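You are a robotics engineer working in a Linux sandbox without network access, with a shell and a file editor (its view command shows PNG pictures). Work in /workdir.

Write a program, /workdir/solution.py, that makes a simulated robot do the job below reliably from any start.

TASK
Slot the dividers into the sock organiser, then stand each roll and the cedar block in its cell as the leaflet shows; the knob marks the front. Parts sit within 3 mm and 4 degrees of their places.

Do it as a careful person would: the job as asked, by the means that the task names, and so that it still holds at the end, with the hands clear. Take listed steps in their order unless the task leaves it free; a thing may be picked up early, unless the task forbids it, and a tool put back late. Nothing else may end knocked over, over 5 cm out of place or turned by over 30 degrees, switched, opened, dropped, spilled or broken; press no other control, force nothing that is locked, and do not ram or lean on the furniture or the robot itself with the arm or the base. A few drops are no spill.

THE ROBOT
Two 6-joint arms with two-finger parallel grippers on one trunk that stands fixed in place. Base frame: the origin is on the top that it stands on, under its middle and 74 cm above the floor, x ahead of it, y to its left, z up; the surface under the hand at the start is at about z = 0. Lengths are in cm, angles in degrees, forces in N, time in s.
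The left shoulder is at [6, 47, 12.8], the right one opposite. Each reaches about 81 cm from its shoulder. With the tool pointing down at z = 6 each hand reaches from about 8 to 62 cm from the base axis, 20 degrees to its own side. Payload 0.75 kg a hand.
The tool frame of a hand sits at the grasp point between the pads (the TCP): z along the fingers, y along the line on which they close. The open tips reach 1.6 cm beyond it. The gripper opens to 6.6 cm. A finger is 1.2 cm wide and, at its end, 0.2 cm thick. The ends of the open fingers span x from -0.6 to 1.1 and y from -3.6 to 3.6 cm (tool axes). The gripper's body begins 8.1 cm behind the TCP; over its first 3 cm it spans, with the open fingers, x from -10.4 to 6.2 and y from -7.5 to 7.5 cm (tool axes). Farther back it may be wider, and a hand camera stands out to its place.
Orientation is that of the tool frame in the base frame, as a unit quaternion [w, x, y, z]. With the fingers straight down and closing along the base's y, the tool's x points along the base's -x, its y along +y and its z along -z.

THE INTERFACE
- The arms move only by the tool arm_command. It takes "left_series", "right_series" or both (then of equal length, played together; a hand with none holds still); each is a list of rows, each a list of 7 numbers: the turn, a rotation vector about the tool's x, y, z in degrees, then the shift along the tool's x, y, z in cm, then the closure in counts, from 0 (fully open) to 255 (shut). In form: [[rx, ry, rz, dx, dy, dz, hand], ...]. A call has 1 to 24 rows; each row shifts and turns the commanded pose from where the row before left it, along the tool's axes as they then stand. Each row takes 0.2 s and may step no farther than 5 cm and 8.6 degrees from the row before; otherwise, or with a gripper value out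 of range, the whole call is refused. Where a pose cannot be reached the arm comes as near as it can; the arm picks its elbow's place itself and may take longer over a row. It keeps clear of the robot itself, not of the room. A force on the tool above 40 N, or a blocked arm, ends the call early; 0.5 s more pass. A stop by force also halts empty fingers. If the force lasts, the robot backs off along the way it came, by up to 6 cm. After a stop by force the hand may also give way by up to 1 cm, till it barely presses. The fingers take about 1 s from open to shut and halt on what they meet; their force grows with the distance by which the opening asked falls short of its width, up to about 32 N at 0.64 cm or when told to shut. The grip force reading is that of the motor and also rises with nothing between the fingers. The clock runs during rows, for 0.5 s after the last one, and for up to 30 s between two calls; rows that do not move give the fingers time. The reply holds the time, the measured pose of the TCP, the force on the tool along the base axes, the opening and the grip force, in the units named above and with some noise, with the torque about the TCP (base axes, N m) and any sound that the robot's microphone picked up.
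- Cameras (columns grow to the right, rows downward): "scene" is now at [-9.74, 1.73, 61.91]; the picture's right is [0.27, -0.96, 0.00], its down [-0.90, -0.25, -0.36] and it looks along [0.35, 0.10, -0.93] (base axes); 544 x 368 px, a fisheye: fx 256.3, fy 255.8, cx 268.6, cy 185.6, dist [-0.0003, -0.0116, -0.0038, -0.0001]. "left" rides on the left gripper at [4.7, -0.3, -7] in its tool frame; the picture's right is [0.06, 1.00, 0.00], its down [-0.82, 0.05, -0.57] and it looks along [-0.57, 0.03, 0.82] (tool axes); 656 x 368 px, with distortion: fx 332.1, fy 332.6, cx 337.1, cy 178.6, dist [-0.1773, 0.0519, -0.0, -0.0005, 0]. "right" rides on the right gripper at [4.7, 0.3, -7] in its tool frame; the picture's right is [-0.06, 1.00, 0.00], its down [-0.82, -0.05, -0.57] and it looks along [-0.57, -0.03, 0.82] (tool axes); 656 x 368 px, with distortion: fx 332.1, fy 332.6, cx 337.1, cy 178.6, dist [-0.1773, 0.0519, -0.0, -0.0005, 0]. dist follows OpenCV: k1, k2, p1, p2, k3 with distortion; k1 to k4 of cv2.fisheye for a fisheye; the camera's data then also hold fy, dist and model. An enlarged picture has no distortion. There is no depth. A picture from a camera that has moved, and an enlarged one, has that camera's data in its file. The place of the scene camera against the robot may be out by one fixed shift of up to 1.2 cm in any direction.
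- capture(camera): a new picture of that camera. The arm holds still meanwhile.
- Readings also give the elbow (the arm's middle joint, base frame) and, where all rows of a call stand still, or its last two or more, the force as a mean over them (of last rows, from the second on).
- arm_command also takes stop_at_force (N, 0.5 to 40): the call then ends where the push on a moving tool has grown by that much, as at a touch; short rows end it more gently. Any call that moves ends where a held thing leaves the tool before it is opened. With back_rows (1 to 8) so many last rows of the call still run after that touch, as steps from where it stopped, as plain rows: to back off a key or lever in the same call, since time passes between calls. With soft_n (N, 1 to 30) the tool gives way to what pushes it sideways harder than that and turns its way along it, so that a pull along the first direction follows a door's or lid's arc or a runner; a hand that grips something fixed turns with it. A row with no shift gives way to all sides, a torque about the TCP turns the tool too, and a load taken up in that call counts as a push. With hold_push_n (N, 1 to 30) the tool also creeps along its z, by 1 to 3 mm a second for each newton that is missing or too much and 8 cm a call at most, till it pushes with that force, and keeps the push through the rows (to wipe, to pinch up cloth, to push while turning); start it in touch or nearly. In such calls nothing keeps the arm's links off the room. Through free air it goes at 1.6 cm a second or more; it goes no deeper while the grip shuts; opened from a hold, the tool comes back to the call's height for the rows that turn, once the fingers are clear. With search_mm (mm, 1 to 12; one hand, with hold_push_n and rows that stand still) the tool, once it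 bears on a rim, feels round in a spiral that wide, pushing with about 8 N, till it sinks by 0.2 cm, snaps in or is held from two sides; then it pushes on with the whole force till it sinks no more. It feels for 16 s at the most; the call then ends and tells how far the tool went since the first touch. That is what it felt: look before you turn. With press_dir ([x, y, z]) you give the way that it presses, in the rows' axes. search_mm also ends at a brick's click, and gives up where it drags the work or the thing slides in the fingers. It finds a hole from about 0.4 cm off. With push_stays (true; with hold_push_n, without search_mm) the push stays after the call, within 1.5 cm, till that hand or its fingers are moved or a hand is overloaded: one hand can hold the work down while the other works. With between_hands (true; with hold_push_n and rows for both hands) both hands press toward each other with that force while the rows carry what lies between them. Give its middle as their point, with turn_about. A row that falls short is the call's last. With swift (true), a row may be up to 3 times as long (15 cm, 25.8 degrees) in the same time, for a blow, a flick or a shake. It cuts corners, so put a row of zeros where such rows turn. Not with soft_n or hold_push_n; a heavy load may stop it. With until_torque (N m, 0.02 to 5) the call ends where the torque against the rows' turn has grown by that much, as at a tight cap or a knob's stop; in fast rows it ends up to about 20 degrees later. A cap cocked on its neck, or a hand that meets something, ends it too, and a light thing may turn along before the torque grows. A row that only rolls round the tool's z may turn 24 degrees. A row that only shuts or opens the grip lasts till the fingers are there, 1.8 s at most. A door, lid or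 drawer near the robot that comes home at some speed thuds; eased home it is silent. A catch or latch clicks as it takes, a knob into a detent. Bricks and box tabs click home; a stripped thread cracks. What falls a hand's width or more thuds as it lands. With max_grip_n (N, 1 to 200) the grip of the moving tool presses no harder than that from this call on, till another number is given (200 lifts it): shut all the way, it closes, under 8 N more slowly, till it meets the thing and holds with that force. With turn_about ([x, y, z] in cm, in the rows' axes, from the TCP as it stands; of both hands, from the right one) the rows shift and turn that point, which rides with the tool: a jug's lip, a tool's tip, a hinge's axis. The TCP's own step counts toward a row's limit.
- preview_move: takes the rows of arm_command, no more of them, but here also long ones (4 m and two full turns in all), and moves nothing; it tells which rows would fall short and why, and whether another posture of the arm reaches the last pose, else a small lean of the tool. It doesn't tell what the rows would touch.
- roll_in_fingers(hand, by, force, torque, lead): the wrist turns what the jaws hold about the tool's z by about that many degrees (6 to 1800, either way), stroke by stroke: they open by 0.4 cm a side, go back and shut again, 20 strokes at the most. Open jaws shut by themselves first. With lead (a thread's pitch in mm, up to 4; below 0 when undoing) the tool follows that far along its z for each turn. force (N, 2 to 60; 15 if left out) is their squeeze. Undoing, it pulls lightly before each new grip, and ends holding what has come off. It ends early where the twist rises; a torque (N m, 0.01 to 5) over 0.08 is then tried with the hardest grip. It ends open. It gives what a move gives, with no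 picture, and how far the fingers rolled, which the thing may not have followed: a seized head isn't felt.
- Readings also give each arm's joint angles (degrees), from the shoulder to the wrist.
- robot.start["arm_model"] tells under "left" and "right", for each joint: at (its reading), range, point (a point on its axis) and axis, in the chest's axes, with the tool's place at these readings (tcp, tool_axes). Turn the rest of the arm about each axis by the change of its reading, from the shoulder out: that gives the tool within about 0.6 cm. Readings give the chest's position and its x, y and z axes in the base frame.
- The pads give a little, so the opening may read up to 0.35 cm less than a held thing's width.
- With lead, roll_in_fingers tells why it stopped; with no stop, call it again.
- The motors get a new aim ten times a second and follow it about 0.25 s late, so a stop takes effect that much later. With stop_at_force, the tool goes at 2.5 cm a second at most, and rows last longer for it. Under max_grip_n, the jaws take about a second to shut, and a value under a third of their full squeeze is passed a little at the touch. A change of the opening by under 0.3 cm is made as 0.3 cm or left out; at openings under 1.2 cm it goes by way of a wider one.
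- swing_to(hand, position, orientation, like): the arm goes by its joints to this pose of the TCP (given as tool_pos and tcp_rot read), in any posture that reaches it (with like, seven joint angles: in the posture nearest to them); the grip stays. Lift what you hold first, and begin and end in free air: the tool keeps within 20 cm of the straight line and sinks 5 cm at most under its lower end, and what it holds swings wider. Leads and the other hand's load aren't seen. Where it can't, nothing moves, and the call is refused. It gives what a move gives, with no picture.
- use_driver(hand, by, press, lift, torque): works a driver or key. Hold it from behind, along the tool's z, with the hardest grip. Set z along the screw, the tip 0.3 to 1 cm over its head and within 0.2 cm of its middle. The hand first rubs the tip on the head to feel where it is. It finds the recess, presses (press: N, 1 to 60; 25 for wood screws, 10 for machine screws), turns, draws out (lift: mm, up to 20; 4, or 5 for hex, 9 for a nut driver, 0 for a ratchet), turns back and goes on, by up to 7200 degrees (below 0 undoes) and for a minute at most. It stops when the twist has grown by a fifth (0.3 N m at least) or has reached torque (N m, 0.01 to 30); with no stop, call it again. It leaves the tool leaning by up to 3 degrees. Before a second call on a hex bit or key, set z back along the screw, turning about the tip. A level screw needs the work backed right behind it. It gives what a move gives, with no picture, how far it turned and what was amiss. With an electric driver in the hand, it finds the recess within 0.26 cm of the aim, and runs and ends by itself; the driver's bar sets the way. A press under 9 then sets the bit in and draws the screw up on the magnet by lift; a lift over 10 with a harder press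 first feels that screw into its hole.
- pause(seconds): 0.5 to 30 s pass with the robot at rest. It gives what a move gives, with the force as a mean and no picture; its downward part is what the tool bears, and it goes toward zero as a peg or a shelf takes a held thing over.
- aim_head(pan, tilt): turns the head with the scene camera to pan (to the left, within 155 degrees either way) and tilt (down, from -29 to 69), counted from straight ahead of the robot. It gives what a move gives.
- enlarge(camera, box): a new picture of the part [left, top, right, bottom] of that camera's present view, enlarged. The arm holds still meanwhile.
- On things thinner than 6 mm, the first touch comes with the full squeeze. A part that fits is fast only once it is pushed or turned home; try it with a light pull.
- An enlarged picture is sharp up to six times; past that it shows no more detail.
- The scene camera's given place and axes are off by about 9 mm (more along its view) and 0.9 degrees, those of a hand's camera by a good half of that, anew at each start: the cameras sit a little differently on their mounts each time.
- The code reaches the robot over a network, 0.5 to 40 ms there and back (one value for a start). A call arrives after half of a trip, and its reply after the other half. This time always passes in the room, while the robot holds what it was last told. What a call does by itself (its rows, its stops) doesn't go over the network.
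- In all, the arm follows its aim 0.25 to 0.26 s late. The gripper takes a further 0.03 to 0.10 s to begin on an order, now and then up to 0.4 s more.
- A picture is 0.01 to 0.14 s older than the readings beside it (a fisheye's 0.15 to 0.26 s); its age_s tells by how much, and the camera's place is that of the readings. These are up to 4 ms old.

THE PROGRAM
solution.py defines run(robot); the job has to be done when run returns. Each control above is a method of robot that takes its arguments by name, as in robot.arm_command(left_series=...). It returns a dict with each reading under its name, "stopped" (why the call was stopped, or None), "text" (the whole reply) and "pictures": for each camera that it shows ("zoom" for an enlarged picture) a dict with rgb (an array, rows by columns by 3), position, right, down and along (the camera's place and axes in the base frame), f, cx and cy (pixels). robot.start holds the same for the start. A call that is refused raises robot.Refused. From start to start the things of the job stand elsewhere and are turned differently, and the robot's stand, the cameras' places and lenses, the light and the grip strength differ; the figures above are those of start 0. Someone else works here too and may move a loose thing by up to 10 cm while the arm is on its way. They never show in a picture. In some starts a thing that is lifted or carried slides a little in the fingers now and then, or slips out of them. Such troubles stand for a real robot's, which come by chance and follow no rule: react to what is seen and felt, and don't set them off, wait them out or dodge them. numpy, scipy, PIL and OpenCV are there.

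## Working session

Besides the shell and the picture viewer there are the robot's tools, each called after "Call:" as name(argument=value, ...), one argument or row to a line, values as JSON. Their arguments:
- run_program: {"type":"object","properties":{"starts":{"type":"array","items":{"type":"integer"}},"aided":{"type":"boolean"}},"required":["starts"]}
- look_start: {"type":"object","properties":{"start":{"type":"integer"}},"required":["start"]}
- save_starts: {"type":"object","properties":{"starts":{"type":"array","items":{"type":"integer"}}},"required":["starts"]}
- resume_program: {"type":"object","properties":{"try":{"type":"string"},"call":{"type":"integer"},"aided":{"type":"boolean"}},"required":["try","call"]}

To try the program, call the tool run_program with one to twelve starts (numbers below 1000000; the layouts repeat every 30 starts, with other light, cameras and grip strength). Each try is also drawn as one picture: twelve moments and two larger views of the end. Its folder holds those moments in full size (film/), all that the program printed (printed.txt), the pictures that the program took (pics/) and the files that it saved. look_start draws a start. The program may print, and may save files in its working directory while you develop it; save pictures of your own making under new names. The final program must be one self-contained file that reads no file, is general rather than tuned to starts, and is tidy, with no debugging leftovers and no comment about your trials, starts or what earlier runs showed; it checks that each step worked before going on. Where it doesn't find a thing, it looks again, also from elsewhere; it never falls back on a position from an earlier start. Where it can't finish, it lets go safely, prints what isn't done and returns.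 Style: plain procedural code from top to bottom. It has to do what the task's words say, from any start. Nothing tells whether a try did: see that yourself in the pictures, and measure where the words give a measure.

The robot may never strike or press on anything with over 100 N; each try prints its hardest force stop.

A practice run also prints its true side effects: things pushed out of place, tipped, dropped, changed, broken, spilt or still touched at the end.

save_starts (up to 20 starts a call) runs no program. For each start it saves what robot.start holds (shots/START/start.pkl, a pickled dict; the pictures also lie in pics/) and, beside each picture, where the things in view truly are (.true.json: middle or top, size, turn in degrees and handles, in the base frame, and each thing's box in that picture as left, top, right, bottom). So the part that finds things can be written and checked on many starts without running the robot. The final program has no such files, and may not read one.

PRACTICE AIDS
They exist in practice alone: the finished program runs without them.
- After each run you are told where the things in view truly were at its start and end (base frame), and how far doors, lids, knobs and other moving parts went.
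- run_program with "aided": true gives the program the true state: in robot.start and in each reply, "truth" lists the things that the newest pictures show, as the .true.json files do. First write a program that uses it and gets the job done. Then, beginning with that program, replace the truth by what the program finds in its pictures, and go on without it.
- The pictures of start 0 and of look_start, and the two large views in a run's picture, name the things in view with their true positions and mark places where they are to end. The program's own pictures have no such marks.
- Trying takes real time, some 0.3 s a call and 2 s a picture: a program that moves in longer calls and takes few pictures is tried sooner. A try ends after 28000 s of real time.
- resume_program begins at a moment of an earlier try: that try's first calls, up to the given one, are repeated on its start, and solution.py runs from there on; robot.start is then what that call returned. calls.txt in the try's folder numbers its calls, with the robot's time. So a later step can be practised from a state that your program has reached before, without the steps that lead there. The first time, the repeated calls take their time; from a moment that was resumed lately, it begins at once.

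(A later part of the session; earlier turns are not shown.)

```bash
cd /workdir && ls && ls src dev old && wc -l src/*.py && cat build.sh && diff -rq src old/src_033
```

```text
build.sh
dev
old
pics
runs
shots
solution.py
src
start0
view
dev:
an1.py
an10.py
an11.py
an12.py
an2.py
an3.py
an4.py
an5.py
an6.py
an7.py
an8.py
an9.py
base.py
bias.py
bias2.py
bias3.py
chir.py
col.py
col1.py
collect.py
drop.py
drop1.py
drop2.py
ed.py
err1.py
exp1.py
exp2.py
exp3.py
exp4.py
exp5.py
exp6.py
exp7.py
feas.py
feas2.py
fing0.py
fing1.py
fing2.py
g1.py
g2.py
grid.py
head0.py
hooks.py
judge.py
kin.py
lay.py
lay1.py
leaf.pkl
leaf1.py
leaf2.py
leaftest.py
leafzoom.py
lib.py
logwrap.py
mast.py
mont.py
mount.py
mount2.py
org1.pkl
org1.py
plan1.py
plot.py
prof1.py
prof2.py
replay.py
srch1.py
st1.py
st2.py
st3.py
st4.py
st5.py
st6.py
sum2.py
sum3.py
summ.py
sync.py
t1.py
t10.py
t11.py
t12.py
t13.py
t14.py
t15.py
t16.py
t17.py
t18.py
t19.py
t2.py
t20.py
t21.py
t22.py
t3.py
t4.py
t5.py
t6.py
t7.py
t8.py
t9.py
top1.py
top2.py
vis0.py

old:
solution_029.py
solution_033.py
src_019
src_022
src_025
src_028
src_033

src:
00_head.py
10_geometry.py
20_arm.py
30_shapes.py
40_fit.py
50_look.py
55_leaflet.py
60_plan.py
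70_act.py
90_run.py
   73 src/00_head.py
   69 src/10_geometry.py
  196 src/20_arm.py
  170 src/30_shapes.py
  155 src/40_fit.py
  313 src/50_look.py
   42 src/55_leaflet.py
  112 src/60_plan.py
  225 src/70_act.py
  120 src/90_run.py
 1475 total
#!/bin/bash
# usage: build.sh extra files...
cd /workdir; cat src/*.py "$@" > solution.py; python -c "import ast;ast.parse(open('solution.py').read())"
Files src/00_head.py and old/src_033/00_head.py differ
Files src/10_geometry.py and old/src_033/10_geometry.py differ
Files src/20_arm.py and old/src_033/20_arm.py differ
Files src/30_shapes.py and old/src_033/30_shapes.py differ
Files src/50_look.py and old/src_033/50_look.py differ
Files src/60_plan.py and old/src_033/60_plan.py differ
Files src/70_act.py and old/src_033/70_act.py differ
Files src/90_run.py and old/src_033/90_run.py differ
```

```bash
cd /workdir && cat src/00_head.py src/10_geometry.py src/20_arm.py
```

```text
"""Slots the dividers into the sock organiser and stands the rolls in their cells.

Lengths are in cm, angles in degrees, poses are 4 x 4 matrices.
"""
import cv2
import numpy as np
from scipy.ndimage import binary_fill_holes, binary_opening
from scipy.optimize import linear_sum_assignment
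from scipy.signal import fftconvolve
from scipy.spatial import ConvexHull
from scipy.spatial.transform import Rotation

HANDS = ('left', 'right')
OTHER = dict(zip(HANDS, HANDS[::-1]))
JOINTS = [0, 1, 3, 4, 5, 6]
ARM_LENGTH, ELBOW_ROOM, MAST_ROOM = 59.8, 2.0, 11.5
FRICTION = np.array([0.14, 0.85, 0.45, 0.3, 0.25, 0.25])
SAG = np.array([0, 0, -0.4, 0, 0.1, 0])
STEERING = np.array([0.6, 0.6, 0.6, 2, 2, 2])
ARM_ERRORS = np.array([0.9, 0.5, 0.5, 2.5, 1.5, 2.5, *[0.12] * 3, *[0.4] * 3, *[0.6] * 3, *[0.06] * 3, *[0.15] * 3])
OPENING = 6.6
TIP = np.array([0.28, 0, 1.7])
FINGER = np.array([[0.78, 0, 1.7], [-0.22, 0, 1.7], [-2.3, 0.58, -4], [0.78, 0.17, 1.7], [1.51, 1.8, -2],
                   [-1, 3, -4], [2.1, 0.3, -4]])
KNUCKLE = np.array([[x, y, z] for x, z in ((1.7, -2.8), (2.2, -4), (1.5, -8), (-2.5, -8), (-1, -3)) for y in (0.9, 3.2)])
CAMERA_BODY = np.array([[x, y, z] for x, z in ((2.6, -8.5), (6.8, -5.5), (8.5, -8), (4.3, -11)) for y in (-3, 3)])
HAND_CORNERS = np.array([TIP, *CAMERA_BODY, *([x, y, -8.1] for x in (-10.4, 6.2) for y in (-7.5, 7.5))])

INSIDE = (10.0, 14.0)
WALL, FLOOR, RIM, RIM_SHIFT = 1.0, 0.78, 5.8, 0.05
PANEL = (1.37, 15.25, 8.72)
LONG_SLOTS = (-10 / 3, 10 / 3)
SHORT_SLOTS = (-7.0, 0.0, 7.0)
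BOARD, BOARD_HEIGHT = 0.4, 5.0
CLEAR = 10.2
SEEN = 0.35
RELAY_COST = 6
UNREACHABLE = 'no hand can reach it'

# How far a roll may measure from its place when it is set down, and at a later check.
SET_WITHIN, KEPT_WITHIN = 0.15, 0.21

# Heights of a divider's middle at which it meets the rims, and at which a short one rests astride the long ones.
ON_RIMS, ASTRIDE = 8.28, 5.78
GATES = {'long': (ON_RIMS,), 'short': (ON_RIMS, ASTRIDE)}

# Radius, height and rounding of the rims.
SOCK, TIE, CEDAR = (2.53, 7.2, 0.95), (2.5, 7.6, 0.85), (2.32, 7.0, 0.35)
SPIRAL_PITCH, SPIRAL_RADIUS, SPIRAL_DEPTH = 0.56, 1.85, 0.15

BRIGHT, DARK = (0.4, 0.4, 0.3), (-0.4, -0.4, -0.3)
CREAM, LILAC, WOOD = (1.2, 0.6, -0.9), (0.4, 0, 0.7), (1.0, 0, -0.9)

# Colours are logarithms of lightness, red to green and blue to green, against the organiser's grey floor.
# Drawn colours are against the leaflet's paper.
# A tint weighs red, green and blue so that the thing stands out from what lies round it.
ROLLS = {
    'white': {'size': SOCK, 'colour': (0.1, 0.02, -0.09), 'drawn': (-0.4, 0, -0.05), 'tint': (0.9, 0.4, -0.3)},
    'black': {'size': SOCK, 'colour': (-1.0, 0, -0.02), 'drawn': (-0.76, 0, 0), 'tint': DARK},
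    'yellow': {'size': SOCK, 'colour': (-0.35, 0.21, -0.81), 'drawn': (-0.86, 0.2, -0.75), 'tint': (0.4, 0.6, -1)},
    'green': {'size': SOCK, 'colour': (-0.5, -0.38, -0.42), 'drawn': (-1.14, -0.43, -0.37), 'tint': (-0.5, 1.3, -0.9)},
    'cedar': {'size': CEDAR, 'colour': (-0.55, 0.37, -0.25), 'drawn': (-1.13, 0.41, -0.2), 'tint': (1, -0.7, -0.3)},
    'purple': {'size': TIE, 'colour': (-0.6, 0.29, 0.5), 'drawn': (-1.14, 0.23, 0.51), 'tint': (0.4, -1.4, 1)},
    'red': {'size': TIE, 'colour': (-0.65, 0.78, -0.03), 'drawn': (-1.2, 0.75, 0.05), 'tint': (1, -1, 0)},
}
CONTENTS = ('white', 'white', 'black', 'black', 'yellow', 'green', 'cedar', 'purple', 'red')
EMPTY_CELL = (-0.73, -0.02, 0.04)
WOOD_COLOUR = (-0.7, 0.33, -0.6)
PATCHES = (((33, 33), (23, 18)), ((33, 0), (23, 16)), ((33, -33), (23, 18)))
HEAD_POSES = ((0, 58), (0, 50), (25, 58), (-25, 58))
PARKED = {'left': (32, 40, 24), 'right': (34, -38, 24)}


# ---------------------------------------------------------------- frames

def turn(vector):
    """Rotation matrix of a rotation vector in degrees."""
    return cv2.Rodrigues(np.radians(np.asarray(vector, float)))[0]


def turn_vector(rotation):
    return Rotation.from_matrix(rotation).as_rotvec(degrees=True)


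def frame(place=(0, 0, 0), rotation=np.eye(3)):
    pose = np.eye(4)
    pose[:3, :3] = rotation
    pose[:3, 3] = place
    return pose


def level(x, y, z, yaw=0.0):
    return frame((x, y, z), turn((0, 0, yaw)))


def inverse(pose):
    return np.linalg.inv(pose)


def apply(pose, points):
    return np.asarray(points, float) @ pose[:3, :3].T + pose[:3, 3]


def nudge(pose, step):
    """Shift a pose and turn it about its own origin, both in base axes."""
    return frame(pose[:3, 3] + step[:3], turn(turn_vector(turn(step[3:]) @ pose[:3, :3])))


def raised(pose, height):
    return frame(pose[:3, 3] + (0, 0, height), pose[:3, :3])


def offset(pose, other):
    """The nudge that takes other to pose."""
    return np.r_[pose[:3, 3] - other[:3, 3], turn_vector(pose[:3, :3] @ other[:3, :3].T)]


def apart(pose, other):
    return np.linalg.norm(pose[:2, 3] - other[:2, 3])


def yaw_of(pose):
    return np.degrees(np.arctan2(pose[1, 0], pose[0, 0]))


def lean_of(pose):
    return np.degrees(np.arccos(np.clip(pose[2, 2], -1, 1)))


def on_side(x, y, z, yaw):
    return frame((x, y, z), turn((0, 0, yaw)) @ turn((0, 90, 0)))


def is_fallen(pose):
    return abs(pose[2, 2]) < 0.7


def tool_turn(yaw, tilt=0.0):
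    """Fingers down, camera looking toward yaw; a tilt swings the fingers that way."""
    return turn((0, 0, yaw)) @ np.diag([-1.0, 1.0, -1.0]) @ turn((0, -tilt, 0))


# ---------------------------------------------------------------- the arms

def make_arm(start, hand):
    """An arm's kinematics, and a model of how its true pose differs from its readings.

    The error holds joint offsets, a tool offset, a shift of the base and a remainder that changes with posture.
    """
    model, chest = start['arm_model'][hand], np.array(start['chest position'])
    w, x, y, z = start[hand + '_tcp_rot']
    tool = frame(start[hand + '_tool_pos'], Rotation.from_quat([x, y, z, w]).as_matrix())
    arm = {'name': hand, 'at': np.array(model['at'])[JOINTS], 'range': np.array(model['range'])[JOINTS],
           'points': np.array(model['point'])[JOINTS] + chest, 'axes': unit(np.array(model['axis'])[JOINTS]),
           'tool': frame(model['tcp'] + chest, turn(turn_vector(np.array(model['tool_axes']).T))),
           'error': np.zeros(len(ARM_ERRORS)), 'doubt': np.diag(ARM_ERRORS ** 2),
           'closure': 0, 'held': None, 'mount': inverse(tool) @ camera_pose(start['pictures'][hand])}
    arm['camera'] = {'carrier': arm}
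    return arm


def forward(arm, angles):
    """Tool pose, its change per degree of each joint, and the joints' places."""
    rotation, shift = np.eye(3), np.zeros(3)
    axes, points = np.zeros((6, 3)), np.zeros((6, 3))
    for j in range(6):
        axes[j] = rotation @ arm['axes'][j]
        points[j] = rotation @ arm['points'][j] + shift
        rotation = rotation @ turn(arm['axes'][j] * (angles[j] - arm['at'][j]))
        shift = points[j] - rotation @ arm['points'][j]
    pose = frame(shift, rotation) @ arm['tool']
    return pose, np.vstack([np.radians(np.cross(axes, pose[:3, 3] - points).T), axes.T]), points


def true_pose(arm, angles):
    """Where the tool truly is at these readings, and how that changes with the error model."""
    joints, tool, base, rest = np.split(arm['error'], (6, 12, 15))
    pose, rates, _ = forward(arm, angles + joints)
    pose = nudge(pose @ nudge(np.eye(4), tool), rest + np.r_[base, 0, 0, 0])
    return pose, np.hstack([rates, np.kron(np.eye(2), pose[:3, :3]), np.eye(6, 3), np.eye(6)])


def solve_joints(arm, pose):
    """Joint readings that truly give a tool pose, elbow up, or None if it is out of reach."""
    joints, tool, base, rest = np.split(arm['error'], (6, 12, 15))
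    pose = nudge(pose, -rest - np.r_[base, 0, 0, 0]) @ inverse(nudge(np.eye(4), tool))
    wrist = apply(pose, apply(inverse(arm['tool']), arm['points'][4])) - arm['points'][1]
    if np.linalg.norm(wrist) > ARM_LENGTH:
        return None
    angles = np.array([np.degrees(np.arctan2(wrist[1], wrist[0])) * arm['axes'][0, 2], 10, 80, 0, 80, 0.0])
    angles[5] = yaw_of(inverse(forward(arm, angles)[0]) @ pose) * np.sign(arm['axes'][5] @ arm['tool'][:3, 2])
    for _ in range(30):
        now, rates, _ = forward(arm, angles)
        miss = offset(pose, now)
        if np.abs(miss).max() < 1e-3:
            angles -= joints
            return angles if ((angles > arm['range'][:, 0] + 3) & (angles < arm['range'][:, 1] - 3)).all() else None
        step = np.linalg.solve(rates.T @ rates + 1e-5 * np.eye(6), rates.T @ miss)
        angles += step * min(1, 25 / np.abs(step).max())
        angles[[2, 4]] = np.maximum(angles[[2, 4]], (arm['range'][2, 0] + 14, 5))
    return None


def set_angles(arm, angles):
    """Move the arm's model, with its camera and what it holds, to these readings."""
    kept = np.r_[np.ones(15), np.full(6, 0.97 * np.exp(-np.linalg.norm(angles - arm.get('angles', angles)) / 20))]
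    arm['error'] = arm['error'] * kept
    arm['doubt'] = arm['doubt'] * np.outer(kept, kept) + np.diag((1 - kept ** 2) * ARM_ERRORS ** 2)
    arm['angles'], arm['pose'] = angles, true_pose(arm, angles)[0]
    arm['camera']['pose'] = arm['pose'] @ arm['mount']
    if arm['held']:
        arm['held']['pose'] = arm['pose'] @ arm['held']['grip']


def take_readings(state, reply):
    """Update both arms from a reply; the position reading refines the coarser joint angles."""
    for hand in HANDS:
        arm = state[hand]
        angles = np.array(reply[hand + '_joint angles'], float)[JOINTS]
        pose, rates, joints = forward(arm, angles)
        miss = np.array(reply[hand + '_tool_pos']) - pose[:3, 3]
        set_angles(arm, angles + rates[:3].T @ np.linalg.solve(rates[:3] @ rates[:3].T + 0.003 * np.eye(3), miss))
        arm['width'], arm['force'] = reply[hand + '_gripper_width'], np.array(reply[hand + '_ft_force'])
        arm['shape'] = arm_shape(arm['width'], apply(inverse(pose), joints))
        arm.setdefault('aim', arm['angles'])


def drive(state, arm, aims, pace=3.0, **options):
    """Send the arm's aim through joint postures, the TCP on straight lines; tells why it stopped, if it did."""
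    rows, last = [], forward(arm, arm['aim'])[0]
    for aim in aims:
        begin, end = last[:3, 3], forward(arm, aim)[0][:3, 3]
        count = int(max(np.linalg.norm(end - begin) / pace, np.linalg.norm(aim - arm['aim']) / min(5, 2.5 * pace))) + 1
        for share in np.arange(1, count + 1) / count:
            rotation = forward(arm, arm['aim'] + share * (aim - arm['aim']))[0][:3, :3]
            pose = frame(begin + share * (end - begin), rotation)
            step, last = inverse(last) @ pose, pose
            rows.append([*turn_vector(step[:3, :3]).tolist(), *step[:3, 3].tolist(), arm['closure']])
        arm['aim'] = aim
    for first in range(0, len(rows), 24):
        reply = state['robot'].arm_command(**{arm['name'] + '_series': rows[first:first + 24]}, **options)
        take_readings(state, reply)
        if reply['stopped']:
            arm['aim'] = arm['angles']
            return reply['stopped']
    return None


def set_opening(state, arm, width, **options):
    arm['closure'] = int(np.clip(round(255 * (1 - width / OPENING)), 0, 255))
    return drive(state, arm, [arm['aim']], **options)


def move(state, arm, poses, pace=3.0):
    """Go through tool poses, leading each joint by its friction; where they end shows how the aim has drifted."""
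    aims, before = [], arm['angles']
    for pose in poses:
        angles = solve_joints(arm, pose)
        if angles is None:
            return 'out of reach'
        sense, before = np.clip(2 * (angles - before), -1, 1), angles
        aims.append(angles + SAG + FRICTION * sense)
    stopped = drive(state, arm, aims + aims[-1:], pace)
    if not stopped:
        arm['aim'] = arm['aim'] + 0.4 * sense ** 2 * np.clip(arm['angles'] - before, -1, 1)
    return stopped


def lower(state, arm, pose, step, tolerance=0.3):
    """Go down to a pose in steps that steer over it; ends early where the tool bears on something."""
    lag, waits = 0.0, 0
    while waits < 7 and lag < (0.5 if arm['force'][2] > 8.5 else 1.8):
        miss, height = offset(pose, arm['pose']), arm['pose'][2, 3]
        down = miss[2] > -0.12
        astray = np.hypot(*miss[:2]) > (tolerance if down else 0.3) or np.linalg.norm(miss[3:]) > 2
        if down and not astray:
            return
        drop = 0 if down or astray else min(step, 0.05 - miss[2])
        change = np.clip(0.7 * miss, -STEERING, STEERING)
        change[2] = -drop
        aim = arm['aim'] + np.linalg.solve(true_pose(arm, arm['angles'])[1][:, :6], change)
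        if drive(state, arm, [aim, aim]):
            return
        lag, waits = max(0, lag + drop - height + arm['pose'][2, 3]), waits + (drop == 0)


def can_hold(arm, angles):
    """Whether there is such a posture, and it stays clear of the head's mast and of a wall beside the robot."""
    if angles is None:
        return False
    pose, _, joints = forward(arm, angles)
    mast = min(np.hypot(*point[:2]) for point in (joints[4], apply(pose, (-2, 0, -10))))
    return mast > MAST_ROOM and np.abs(joints[2:5, 1]).max() - abs(joints[1, 1]) < ELBOW_ROOM


def in_reach(arm, pose):
    """A pose, shifted toward the shoulder or away from it as far as it takes for the arm to hold it."""
    inward = unit((arm['points'][1] - pose[:3, 3]) * (1, 1, 0))
    ways = (frame(pose[:3, 3] + inward * length, pose[:3, :3]) for length in sorted(np.arange(-20, 20, 0.25), key=abs))
    return next((way for way in ways if can_hold(arm, solve_joints(arm, way))), pose)


def way_between(arm, begin, end, points=HAND_CORNERS):
    """Poses from one to another, over everything and along the straight line where the arm can hold them."""
    first, last = solve_joints(arm, begin), solve_joints(arm, end)
    if first is None or last is None:
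        return [begin, end]
    shares = np.linspace(0, 1, 2 + int(max(apart(begin, end) / 5, np.abs(last - first)[3:5].max() / 20)))
    poses = [frame(begin[:3, 3] + share * (end - begin)[:3, 3], true_pose(arm, first + share * (last - first))[0][:3, :3])
             for share in shares]
    return [in_reach(arm, lifted(pose, points)) for pose in poses]


def lift(state, arm, height):
    """Go straight up; the joints' friction is turned round first, so that the tool doesn't swerve."""
    return move(state, arm, [in_reach(arm, raised(arm['pose'], share)) for share in (0.4, height / 2, height)], 1.5)


def lifted(pose, points, height=CLEAR):
    """A tool pose, raised till some points that ride with it clear all that stands on the table."""
    return raised(pose, max(0, height - apply(pose, points)[:, 2].min()))


def travel(state, arm, pose):
    """Up, over everything, and down to a pose."""
    held = arm['held']
    points = np.vstack([HAND_CORNERS, apply(held['grip'], held['shape']['corners'])]) if held else HAND_CORNERS
    begin, end = (in_reach(arm, lifted(end, points)) for end in (arm['pose'], pose))
    return move(state, arm, way_between(arm, begin, end, points) + [pose])


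def park(state, arm):
    pose = frame(PARKED[arm['name']], tool_turn(0))
    if np.linalg.norm(offset(pose, arm['pose'])[:3]) > 3:
        low, high = (in_reach(arm, lifted(arm['pose'], HAND_CORNERS, height)) for height in (CLEAR, CLEAR + 5))
        move(state, arm, [low] + way_between(arm, high, pose))
```

```bash
cd /workdir && cat src/30_shapes.py src/40_fit.py
```

```text
# ---------------------------------------------------------------- shapes

def solid(corners):
    """Face planes of the convex hull of some points."""
    return np.unique(ConvexHull(corners).equations.round(6), axis=0)


def box_corners(low, high):
    return np.array([[x, y, z] for x in (low[0], high[0]) for y in (low[1], high[1]) for z in (low[2], high[2])])


def within(solids, points):
    return np.any([(points @ planes[:, :3].T + planes[:, 3]).max(axis=1) < 0 for planes in solids], axis=0)


def edge_rows(start, end, *traits):
    """Points along an edge, each with the edge's direction and other traits."""
    length = np.linalg.norm(end - start)
    count = max(1, round(length / 0.5))
    return [[start + (end - start) * (i + 0.5) / count, (end - start) / length, *traits] for i in range(count)]


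def block_shape(boxes):
    """The solids and outer edges of a thing made of (low, high, tint) boxes."""
    solids = [solid(box_corners(low, high)) for low, high, _ in boxes]
    rows = []
    for low, high, tint in boxes:
        middle, half = np.add(low, high) / 2, np.subtract(high, low) / 2
        for axis in range(3):
            along, one, two = np.roll(np.eye(3), -axis, axis=0)
            for face, other in ((one, two), (one, -two), (-one, two), (-one, -two)):
                centre = middle + (face + other) * half
                rows += edge_rows(centre - along * half, centre + along * half, face, other, tint)
    rows = np.array(rows)
    points, one, two = rows[:, 0], 0.05 * rows[:, 2], 0.05 * rows[:, 3]
    flush = within(solids, points + one - two) ^ within(solids, points - one + two)
    corner = within(solids, points + one + two)
    return {'solids': solids, 'edges': rows[flush == corner], 'corners': np.vstack([box_corners(*b[:2]) for b in boxes])}


def organiser_shape():
    """Origin under the middle of the inside; x runs from the knob to the back."""
    front, back, wide = RIM_SHIFT - INSIDE[0], RIM_SHIFT + INSIDE[0], INSIDE[1]
    boxes = [((front, -wide - WALL, 0), (back + WALL, wide + WALL, FLOOR), (0, 0, 0)),
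             ((back, -wide, FLOOR), (back + WALL, wide, RIM), CREAM),
             ((front - PANEL[0], -PANEL[1], 0), (front, PANEL[1], PANEL[2]), LILAC),
             ((front - 4, -1.3, 3), (front - PANEL[0], 1.3, 5.8), (0, 0, 0))]
    for side in (-wide - WALL, wide):
        boxes.append(((front, side, FLOOR), (back + WALL, side + WALL, RIM), CREAM))
    for side in (-wide, wide - 0.5):
        for x in LONG_SLOTS:
            for rib in (x - 0.68, x + 0.23):
                boxes.append(((rib, side, FLOOR), (rib + 0.45, side + 0.5, RIM - 0.2), BRIGHT))
    shape = block_shape(boxes)
    edges = shape['edges']
    rib_tops = (np.abs(edges[:, 0, 2] - RIM + 0.2) < 0.01) & (np.abs(edges[:, 1, 2]) < 0.5)
    shape['edges'] = edges[edges[:, 4].any(axis=1) & ~rib_tops]
    return shape


def divider_shape(length, notches, side):
    """Origin in the middle; x runs along it, and the notches open toward z on that side."""
    thick, high = BOARD / 2, BOARD_HEIGHT / 2
    cuts = np.r_[-length / 2, np.add.outer(notches, (-0.24, 0.24)).ravel(), length / 2].reshape(-1, 2)
    boxes = [((-length / 2, -thick, min(0, -side * high)), (length / 2, thick, max(0, -side * high)), WOOD)]
    boxes += [((a, -thick, min(0, side * high)), (b, thick, max(0, side * high)), WOOD) for a, b in cuts]
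    probes = np.array([[x, 0, 1.5] for x in np.linspace(1 - length / 2, length / 2 - 1, 8)])
    return {**block_shape(boxes), 'height': BOARD_HEIGHT, 'probes': probes, 'colour': WOOD_COLOUR,
            'width': BOARD, 'approach': 2.4, 'release': 1.6}


def roll_shape(kind):
    """Origin in the middle, z along the axis."""
    (radius, height, rounding), colour, tint = (ROLLS[kind][trait] for trait in ('size', 'colour', 'tint'))
    around = np.radians(np.arange(0, 360, 22.5))
    corners = np.array([[radius * np.cos(a), radius * np.sin(a), z] for a in around for z in (-height / 2, height / 2)])
    return {'solids': [solid(corners * 0.96)], 'corners': corners, 'radius': radius, 'height': height,
            'rounding': rounding, 'slack': 0.035, 'tint': tint, 'probes': corners[1::4] * (0.6, 0.6, 0.8), 'colour': colour,
            'width': 2 * radius, 'approach': OPENING, 'release': 2 * radius + 0.8}


def arm_shape(width, joints):
    """The fingers' outlines as their own camera sees them, and the bulk of the arm, in the tool's frame."""
    cube = box_corners((-3, -3, -3), (3, 3, 3))
    solids = [solid(box_corners((-10.4, -7.5, -13), (3, 7.5, -8.1))), solid(CAMERA_BODY + (0.6, 0, -0.9))]
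    solids += [solid(np.vstack([cube + a, cube + b])) for a, b in zip(joints[1:5], [*joints[2:5], (0, 0, -12)])]
    rows = []
    for side in (1, -1):
        corners = (FINGER + (0, width / 2, 0)) * (1, side, 1)
        for a, b in ((0, 1), (0, 1), (1, 2), (3, 4)):
            rows += edge_rows(corners[a], corners[b], unit(corners.mean(axis=0) - corners[a]), DARK)
        solids += [solid(corners), solid((KNUCKLE + (0, width / 2, 0)) * (1, side, 1))]
    return {'solids': solids, 'outline': np.array(rows)}


def unit(vectors):
    return vectors / np.maximum(np.linalg.norm(vectors, axis=-1, keepdims=True), 1e-9)


def roll_outline(shape, eye):
    """The silhouette of a cylinder with rounded rims."""
    radius, half = shape['radius'] - shape['rounding'], shape['height'] / 2 - shape['rounding']
    bearing = np.arctan2(eye[1], eye[0])
    graze = np.arccos(min(1, shape['radius'] / max(np.hypot(*eye[:2]), 1e-6)))
    rim = np.radians(np.arange(0, 360, 12.0))
    around = np.r_[rim, rim, np.repeat((bearing - graze, bearing + graze), 12)]
    heights = np.r_[np.repeat((half, -half), len(rim)), np.tile(np.linspace(-half, half, 12), 2)]
    outward = np.c_[np.cos(around), np.sin(around), 0 * around]
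    points = outward * radius + np.outer(heights, (0, 0, 1))
    on_rim = np.arange(len(around)) < 2 * len(rim)
    along = np.where(on_rim[:, None], np.cross((0, 0, 1), outward), (0, 0, 1))
    normals = unit(np.cross(along, eye - points))
    normals *= np.sign((normals * outward).sum(axis=1))[:, None]
    keep = np.where(on_rim, normals[:, 2] * heights >= 0, graze > 0)
    rows = np.stack([points + shape['rounding'] * normals, along, -normals, np.tile(shape['tint'], (len(points), 1))], axis=1)
    return rows[keep]


def spiral_outline(shape, eye, focal, phase=0.0, sense=1):
    """Both flanks of the dark spiral on a roll's top, or nothing if a camera can't tell its turns apart."""
    radii = np.sqrt(np.linspace(0.25, SPIRAL_RADIUS ** 2, 40))[:, None]
    around = sense * (2 * np.pi * radii / SPIRAL_PITCH - phase)
    outward = np.c_[np.cos(around), np.sin(around), 0 * around]
    points = outward * radii + (0, 0, shape['height'] / 2 - SPIRAL_DEPTH)
    along = unit(outward * SPIRAL_PITCH + 2 * np.pi * radii * np.cross((0, 0, sense), outward))
    tints = np.tile(DARK, (len(radii), 1)) * np.exp(-0.45 * shape['colour'][0])
    rows = np.vstack([np.stack([points - 0.05 * inward, along, inward, tints], axis=1) for inward in (outward, -outward)])
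    sight = eye - points
    return rows if (SPIRAL_PITCH * focal * sight[:, 2] / (sight ** 2).sum(axis=1)).min() > 4.8 else rows[:0]


def outline(thing, view):
    """Edge points that face a view's camera: place, direction, the way into the face, and tint."""
    pose, shape = thing['pose'], thing['shape']
    eye = apply(inverse(pose), view['camera']['pose'][:3, 3])
    if 'spiral' in thing:
        rows = np.vstack([roll_outline(shape, eye), spiral_outline(shape, eye, view['f'], *thing['spiral'])])
    elif 'radius' in shape:
        rows = roll_outline(shape, eye)
    elif 'outline' in shape:
        rows = shape['outline'].copy()
    else:
        points, along, one, two, tint = shape['edges'].transpose(1, 0, 2)
        sight = unit(eye - points)
        facing = np.array([(sight * one).sum(axis=1), (sight * two).sum(axis=1)])
        upward = np.array([one @ pose[2, :3], two @ pose[2, :3]])
        crease = facing.min(axis=0) > 0.03
        first = np.where(crease, upward[0] > upward[1], facing[0] > facing[1])
        keep = np.where(crease, upward.max(axis=0) > 0.8, facing.max(axis=0) > 0.03)
        rows = np.stack([points, along, -np.where(first[:, None], two, one),
                         np.where(crease[:, None], BRIGHT, tint)], axis=1)[keep]
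    rows[:, :3] = rows[:, :3] @ pose[:3, :3].T
    rows[:, 0] += pose[:3, 3]
    return rows


def hidden(eye, points, things, margin=-0.03):
    """Which points lie behind one of the things, grown by the margin."""
    covered = np.zeros(len(points), bool)
    for thing in things:
        local = inverse(thing['pose'])
        start, rays = apply(local, eye), (points - eye) @ local[:3, :3].T
        for planes in thing['shape']['solids']:
            closing = rays @ planes[:, :3].T + 1e-12
            meet = (margin - planes[:, 3] - planes[:, :3] @ start) / closing
            enter = np.where(closing < 0, meet, 0).max(axis=1, initial=0)
            covered |= (0 < enter) & (enter < np.where(closing > 0, meet, 1).min(axis=1, initial=1))
    return covered


# ---------------------------------------------------------------- fitting shapes to pictures

def camera_pose(picture):
    axes = np.array([picture['right'], picture['down'], picture['along']]).T
    return frame(picture['position'], turn(turn_vector(axes)))


def project(picture, camera, points):
    """Pixels of world points; those far outside the field of view land off the picture."""
    local = (np.asarray(points, float) - camera[:3, 3]) @ camera[:3, :3]
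    flat = local[..., :2] / np.maximum(local[..., 2:], 0.01)
    square = (flat ** 2).sum(axis=-1, keepdims=True) + 1e-12
    if picture.get('model') == 'fisheye':
        angle = np.arctan(np.sqrt(square))
        flat = flat * angle * np.polyval([*picture['dist'][::-1], 1], angle ** 2) / np.sqrt(square)
    elif 'dist' in picture:
        k1, k2, p1, p2, k3 = picture['dist']
        square = np.minimum(square, 3)
        flat = flat * (np.polyval([k3, k2, k1, 1], square) + 2 * flat @ [[p2], [p1]]) + square * (p2, p1)
    return flat * (picture['f'], picture.get('fy', picture['f'])) + (picture['cx'], picture['cy'])


def in_picture(picture, spots, border=3):
    return ((spots > border) & (spots < np.array(picture['rgb'].shape[1::-1]) - 1 - border)).all(axis=-1)


def colours_at(picture, spots):
    if 'smooth' not in picture:
        picture['smooth'] = cv2.GaussianBlur(picture['rgb'].astype(np.float32), (0, 0), 0.7)
    spots = np.asarray(spots, np.float32)
    rows = spots.reshape(-1, spots.shape[-2], 2)
    found = cv2.remap(picture['smooth'], rows, None, cv2.INTER_CUBIC, borderMode=cv2.BORDER_REPLICATE)
    return found.reshape(*spots.shape[:-1], 3)


def edge_peaks(picture, spots, normals, tints, reach):
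    """Offsets and strengths of the best few steps toward the tint along each normal."""
    step = 0.5 if reach < 12 else 1.0
    offsets = np.arange(-reach - 2, reach + 2.01, step)
    line = spots[:, None] + offsets[:, None] * normals[:, None]
    aside = (normals[:, ::-1] * (1, -1))[:, None]
    colours = sum(colours_at(picture, line + k * aside) for k in (-3, -1.5, 0, 1.5, 3)) / 5
    values, gap = (colours * tints[:, None]).sum(axis=2), round(1 / step)
    slope = values[:, 2 * gap:] - values[:, :-2 * gap]
    before, here, after = slope[:, :-2], slope[:, 1:-1], slope[:, 2:]
    contrast = here / (colours.mean(axis=2)[:, gap + 1:-gap - 1] + 30)
    strength = np.where((here >= before) & (here > after), np.tanh(np.maximum(contrast - 0.02, 0) / 0.08), 0)
    places = offsets[gap + 1:-gap - 1] + 0.5 * step * (before - after) / np.minimum(before - 2 * here + after, -1e-6)
    best = np.argsort(-strength, axis=1)[:, :2 + int(reach / 8)]
    return np.take_along_axis(places, best, 1), np.take_along_axis(strength, best, 1)


def rides_on(body, carrier):
    return body is carrier or (body.get('carrier') is not None and rides_on(body['carrier'], carrier))


def visible_edges(view, thing, scenery):
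    camera = view['camera']['pose']
    rows = outline(thing, view)
    rows = rows[in_picture(view, project(view, camera, rows[:, 0]))]
    others = [other for other in scenery if other is not thing]
    hands = [other for other in others if 'angles' in other and not rides_on(thing, other)]
    covered = hidden(camera[:3, 3], rows[:, 0] + 0.08 * rows[:, 2], others)
    if thing.get('kind') in ('organiser', 'long', 'short'):
        covered |= hidden(camera[:3, 3], rows[:, 0] + 0.08 * rows[:, 2], [thing])
    return rows[~(covered | hidden(camera[:3, 3], rows[:, 0], hands, 0.15))]


def measure_edges(view, thing, scenery, free, doubt):
    """For a thing's visible edge points: their motion per free parameter, and the edges found near them."""
    camera = view['camera']['pose']
    points, along, inward, tints = visible_edges(view, thing, scenery).transpose(1, 0, 2)
    if len(points) == 0:
        return None
    spots = project(view, camera, points)
    motion = (project(view, camera, points[:, None] + 0.01 * np.eye(3)) - spots[:, None]) / 0.01
    normals = unit(np.einsum('ni,nij->nj', along, motion))[:, ::-1] * (1, -1)
    normals *= np.sign(np.einsum('ni,nij,nj->n', inward, motion, normals))[:, None]
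    pull = np.einsum('nij,nj->ni', motion, normals)
    rates = []
    for body, spread in free:
        sign = int(rides_on(thing, body)) - int(rides_on(view['camera'], body))
        rates.append(sign * np.c_[pull, np.radians(np.cross(points - body['pose'][:3, 3], pull))] @ spread)
    rates = np.hstack(rates)
    noise = np.hypot(0.6, thing['shape'].get('slack', 0.015) * np.linalg.norm(pull, axis=1))
    reach = np.clip(np.max(3 * doubt * np.linalg.norm(rates, axis=1) + 4 * noise), 4, 100)
    places, strength = edge_peaks(view, spots, normals, tints, np.ceil(reach))
    padding = ((0, 0), (0, 14 - places.shape[1]))
    return rates / noise[:, None], np.pad(places / noise[:, None], padding), np.pad(strength, padding)


def match_edges(rates, places, strength, cloud, origin, scales):
    """Let a cloud of guesses slide onto the nearest edges; gives them with their scores."""
    used = strength.any(axis=0)
    places, strength = places[:, used].astype(np.float32), strength[:, used].astype(np.float32)
    squares = (rates[:, :, None] * rates[:, None]).reshape(len(rates), -1)
    for scale in scales:
        miss = (places - (cloud @ rates.T).astype(np.float32)[..., None]) / np.float32(scale)
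        pull = strength / (1 + miss * miss) ** 2
        weight = pull.sum(axis=2) * 0.3 / scale ** 2
        stiffness = (weight @ squares).reshape(-1, rates.shape[1], rates.shape[1]) + np.eye(rates.shape[1])
        force = ((pull * miss).sum(axis=2) * 0.3 / scale) @ rates - cloud - origin
        cloud = cloud + np.linalg.solve(stiffness, force[..., None])[..., 0]
    agreement = (strength / (1 + miss * miss)).max(axis=2, initial=0)
    return cloud, agreement, stiffness


def shift_bodies(bodies, free, change):
    for body, spread in free:
        motion = nudge(body['pose'], spread @ change[:spread.shape[1]]) @ inverse(body['pose'])
        change = change[spread.shape[1]:]
        for other in bodies:
            if rides_on(other, body):
                other['pose'] = motion @ other['pose']


def fit(views, things, scenery, free, guesses=120):
    """Move the free bodies, each within its spread, till the things' edges lie on those in the views.

    Each thing gets 'seen', its count of edge points in view, and 'support', the share of them that were found.
    """
    bodies = list({id(b): b for b in [*scenery, *things, *(v['camera'] for v in views), *(b for b, _ in free)]}.values())
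    count = sum(spread.shape[1] for _, spread in free)
    total, random = np.zeros(count), np.random.default_rng(0)
    for thing in things:
        thing['seen'], thing['support'] = 0, 0.0
    for doubt, tries in ((1, guesses), (0.25, guesses // 3), (0, 1), (0, 1)):
        parts = [(thing, measure_edges(view, thing, scenery, free, doubt)) for view in views for thing in things]
        parts = [(thing, part) for thing, part in parts if part is not None]
        if not parts:
            return np.eye(count)
        rates, places, strength = (np.vstack([part[i] for _, part in parts]) for i in range(3))
        cloud = np.zeros((1, count))
        if tries > 1:
            some = random.permutation(len(rates))[:350]
            for doubt in (doubt, 0.7 * doubt):
                stir = random.normal(size=(tries, count)) * doubt * (random.random((tries, count)) < 0.8)
                cloud = cloud[:1] + stir * (np.arange(tries) > 0)[:, None]
                cloud, agreement, _ = match_edges(rates[some], places[some], strength[some], cloud, total, (8, 6, 4, 3, 2, 2))
                cloud = cloud[[np.argmax(agreement.sum(axis=1) - 0.7 * ((cloud + total) ** 2).sum(axis=1))]]
        cloud, agreement, stiffness = match_edges(rates, places, strength, cloud, total, (2.5, 2, 1.5, 1.5, 1.5))
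        shift_bodies(bodies, free, cloud[0])
        total += cloud[0]
    owners = np.concatenate([[id(thing)] * len(part[0]) for thing, part in parts])
    for thing in things:
        mine = agreement[0, owners == id(thing)]
        thing['seen'], thing['support'] = len(mine), mine.sum() / max(len(mine), 1)
    return np.linalg.inv(stiffness[0])


def spread_of(shift, angle, axes=np.eye(3)):
    """Standard errors of a pose along and about the given axes."""
    return np.kron(np.eye(2), axes) * np.r_[np.broadcast_to(shift, 3), np.broadcast_to(angle, 3)]
```

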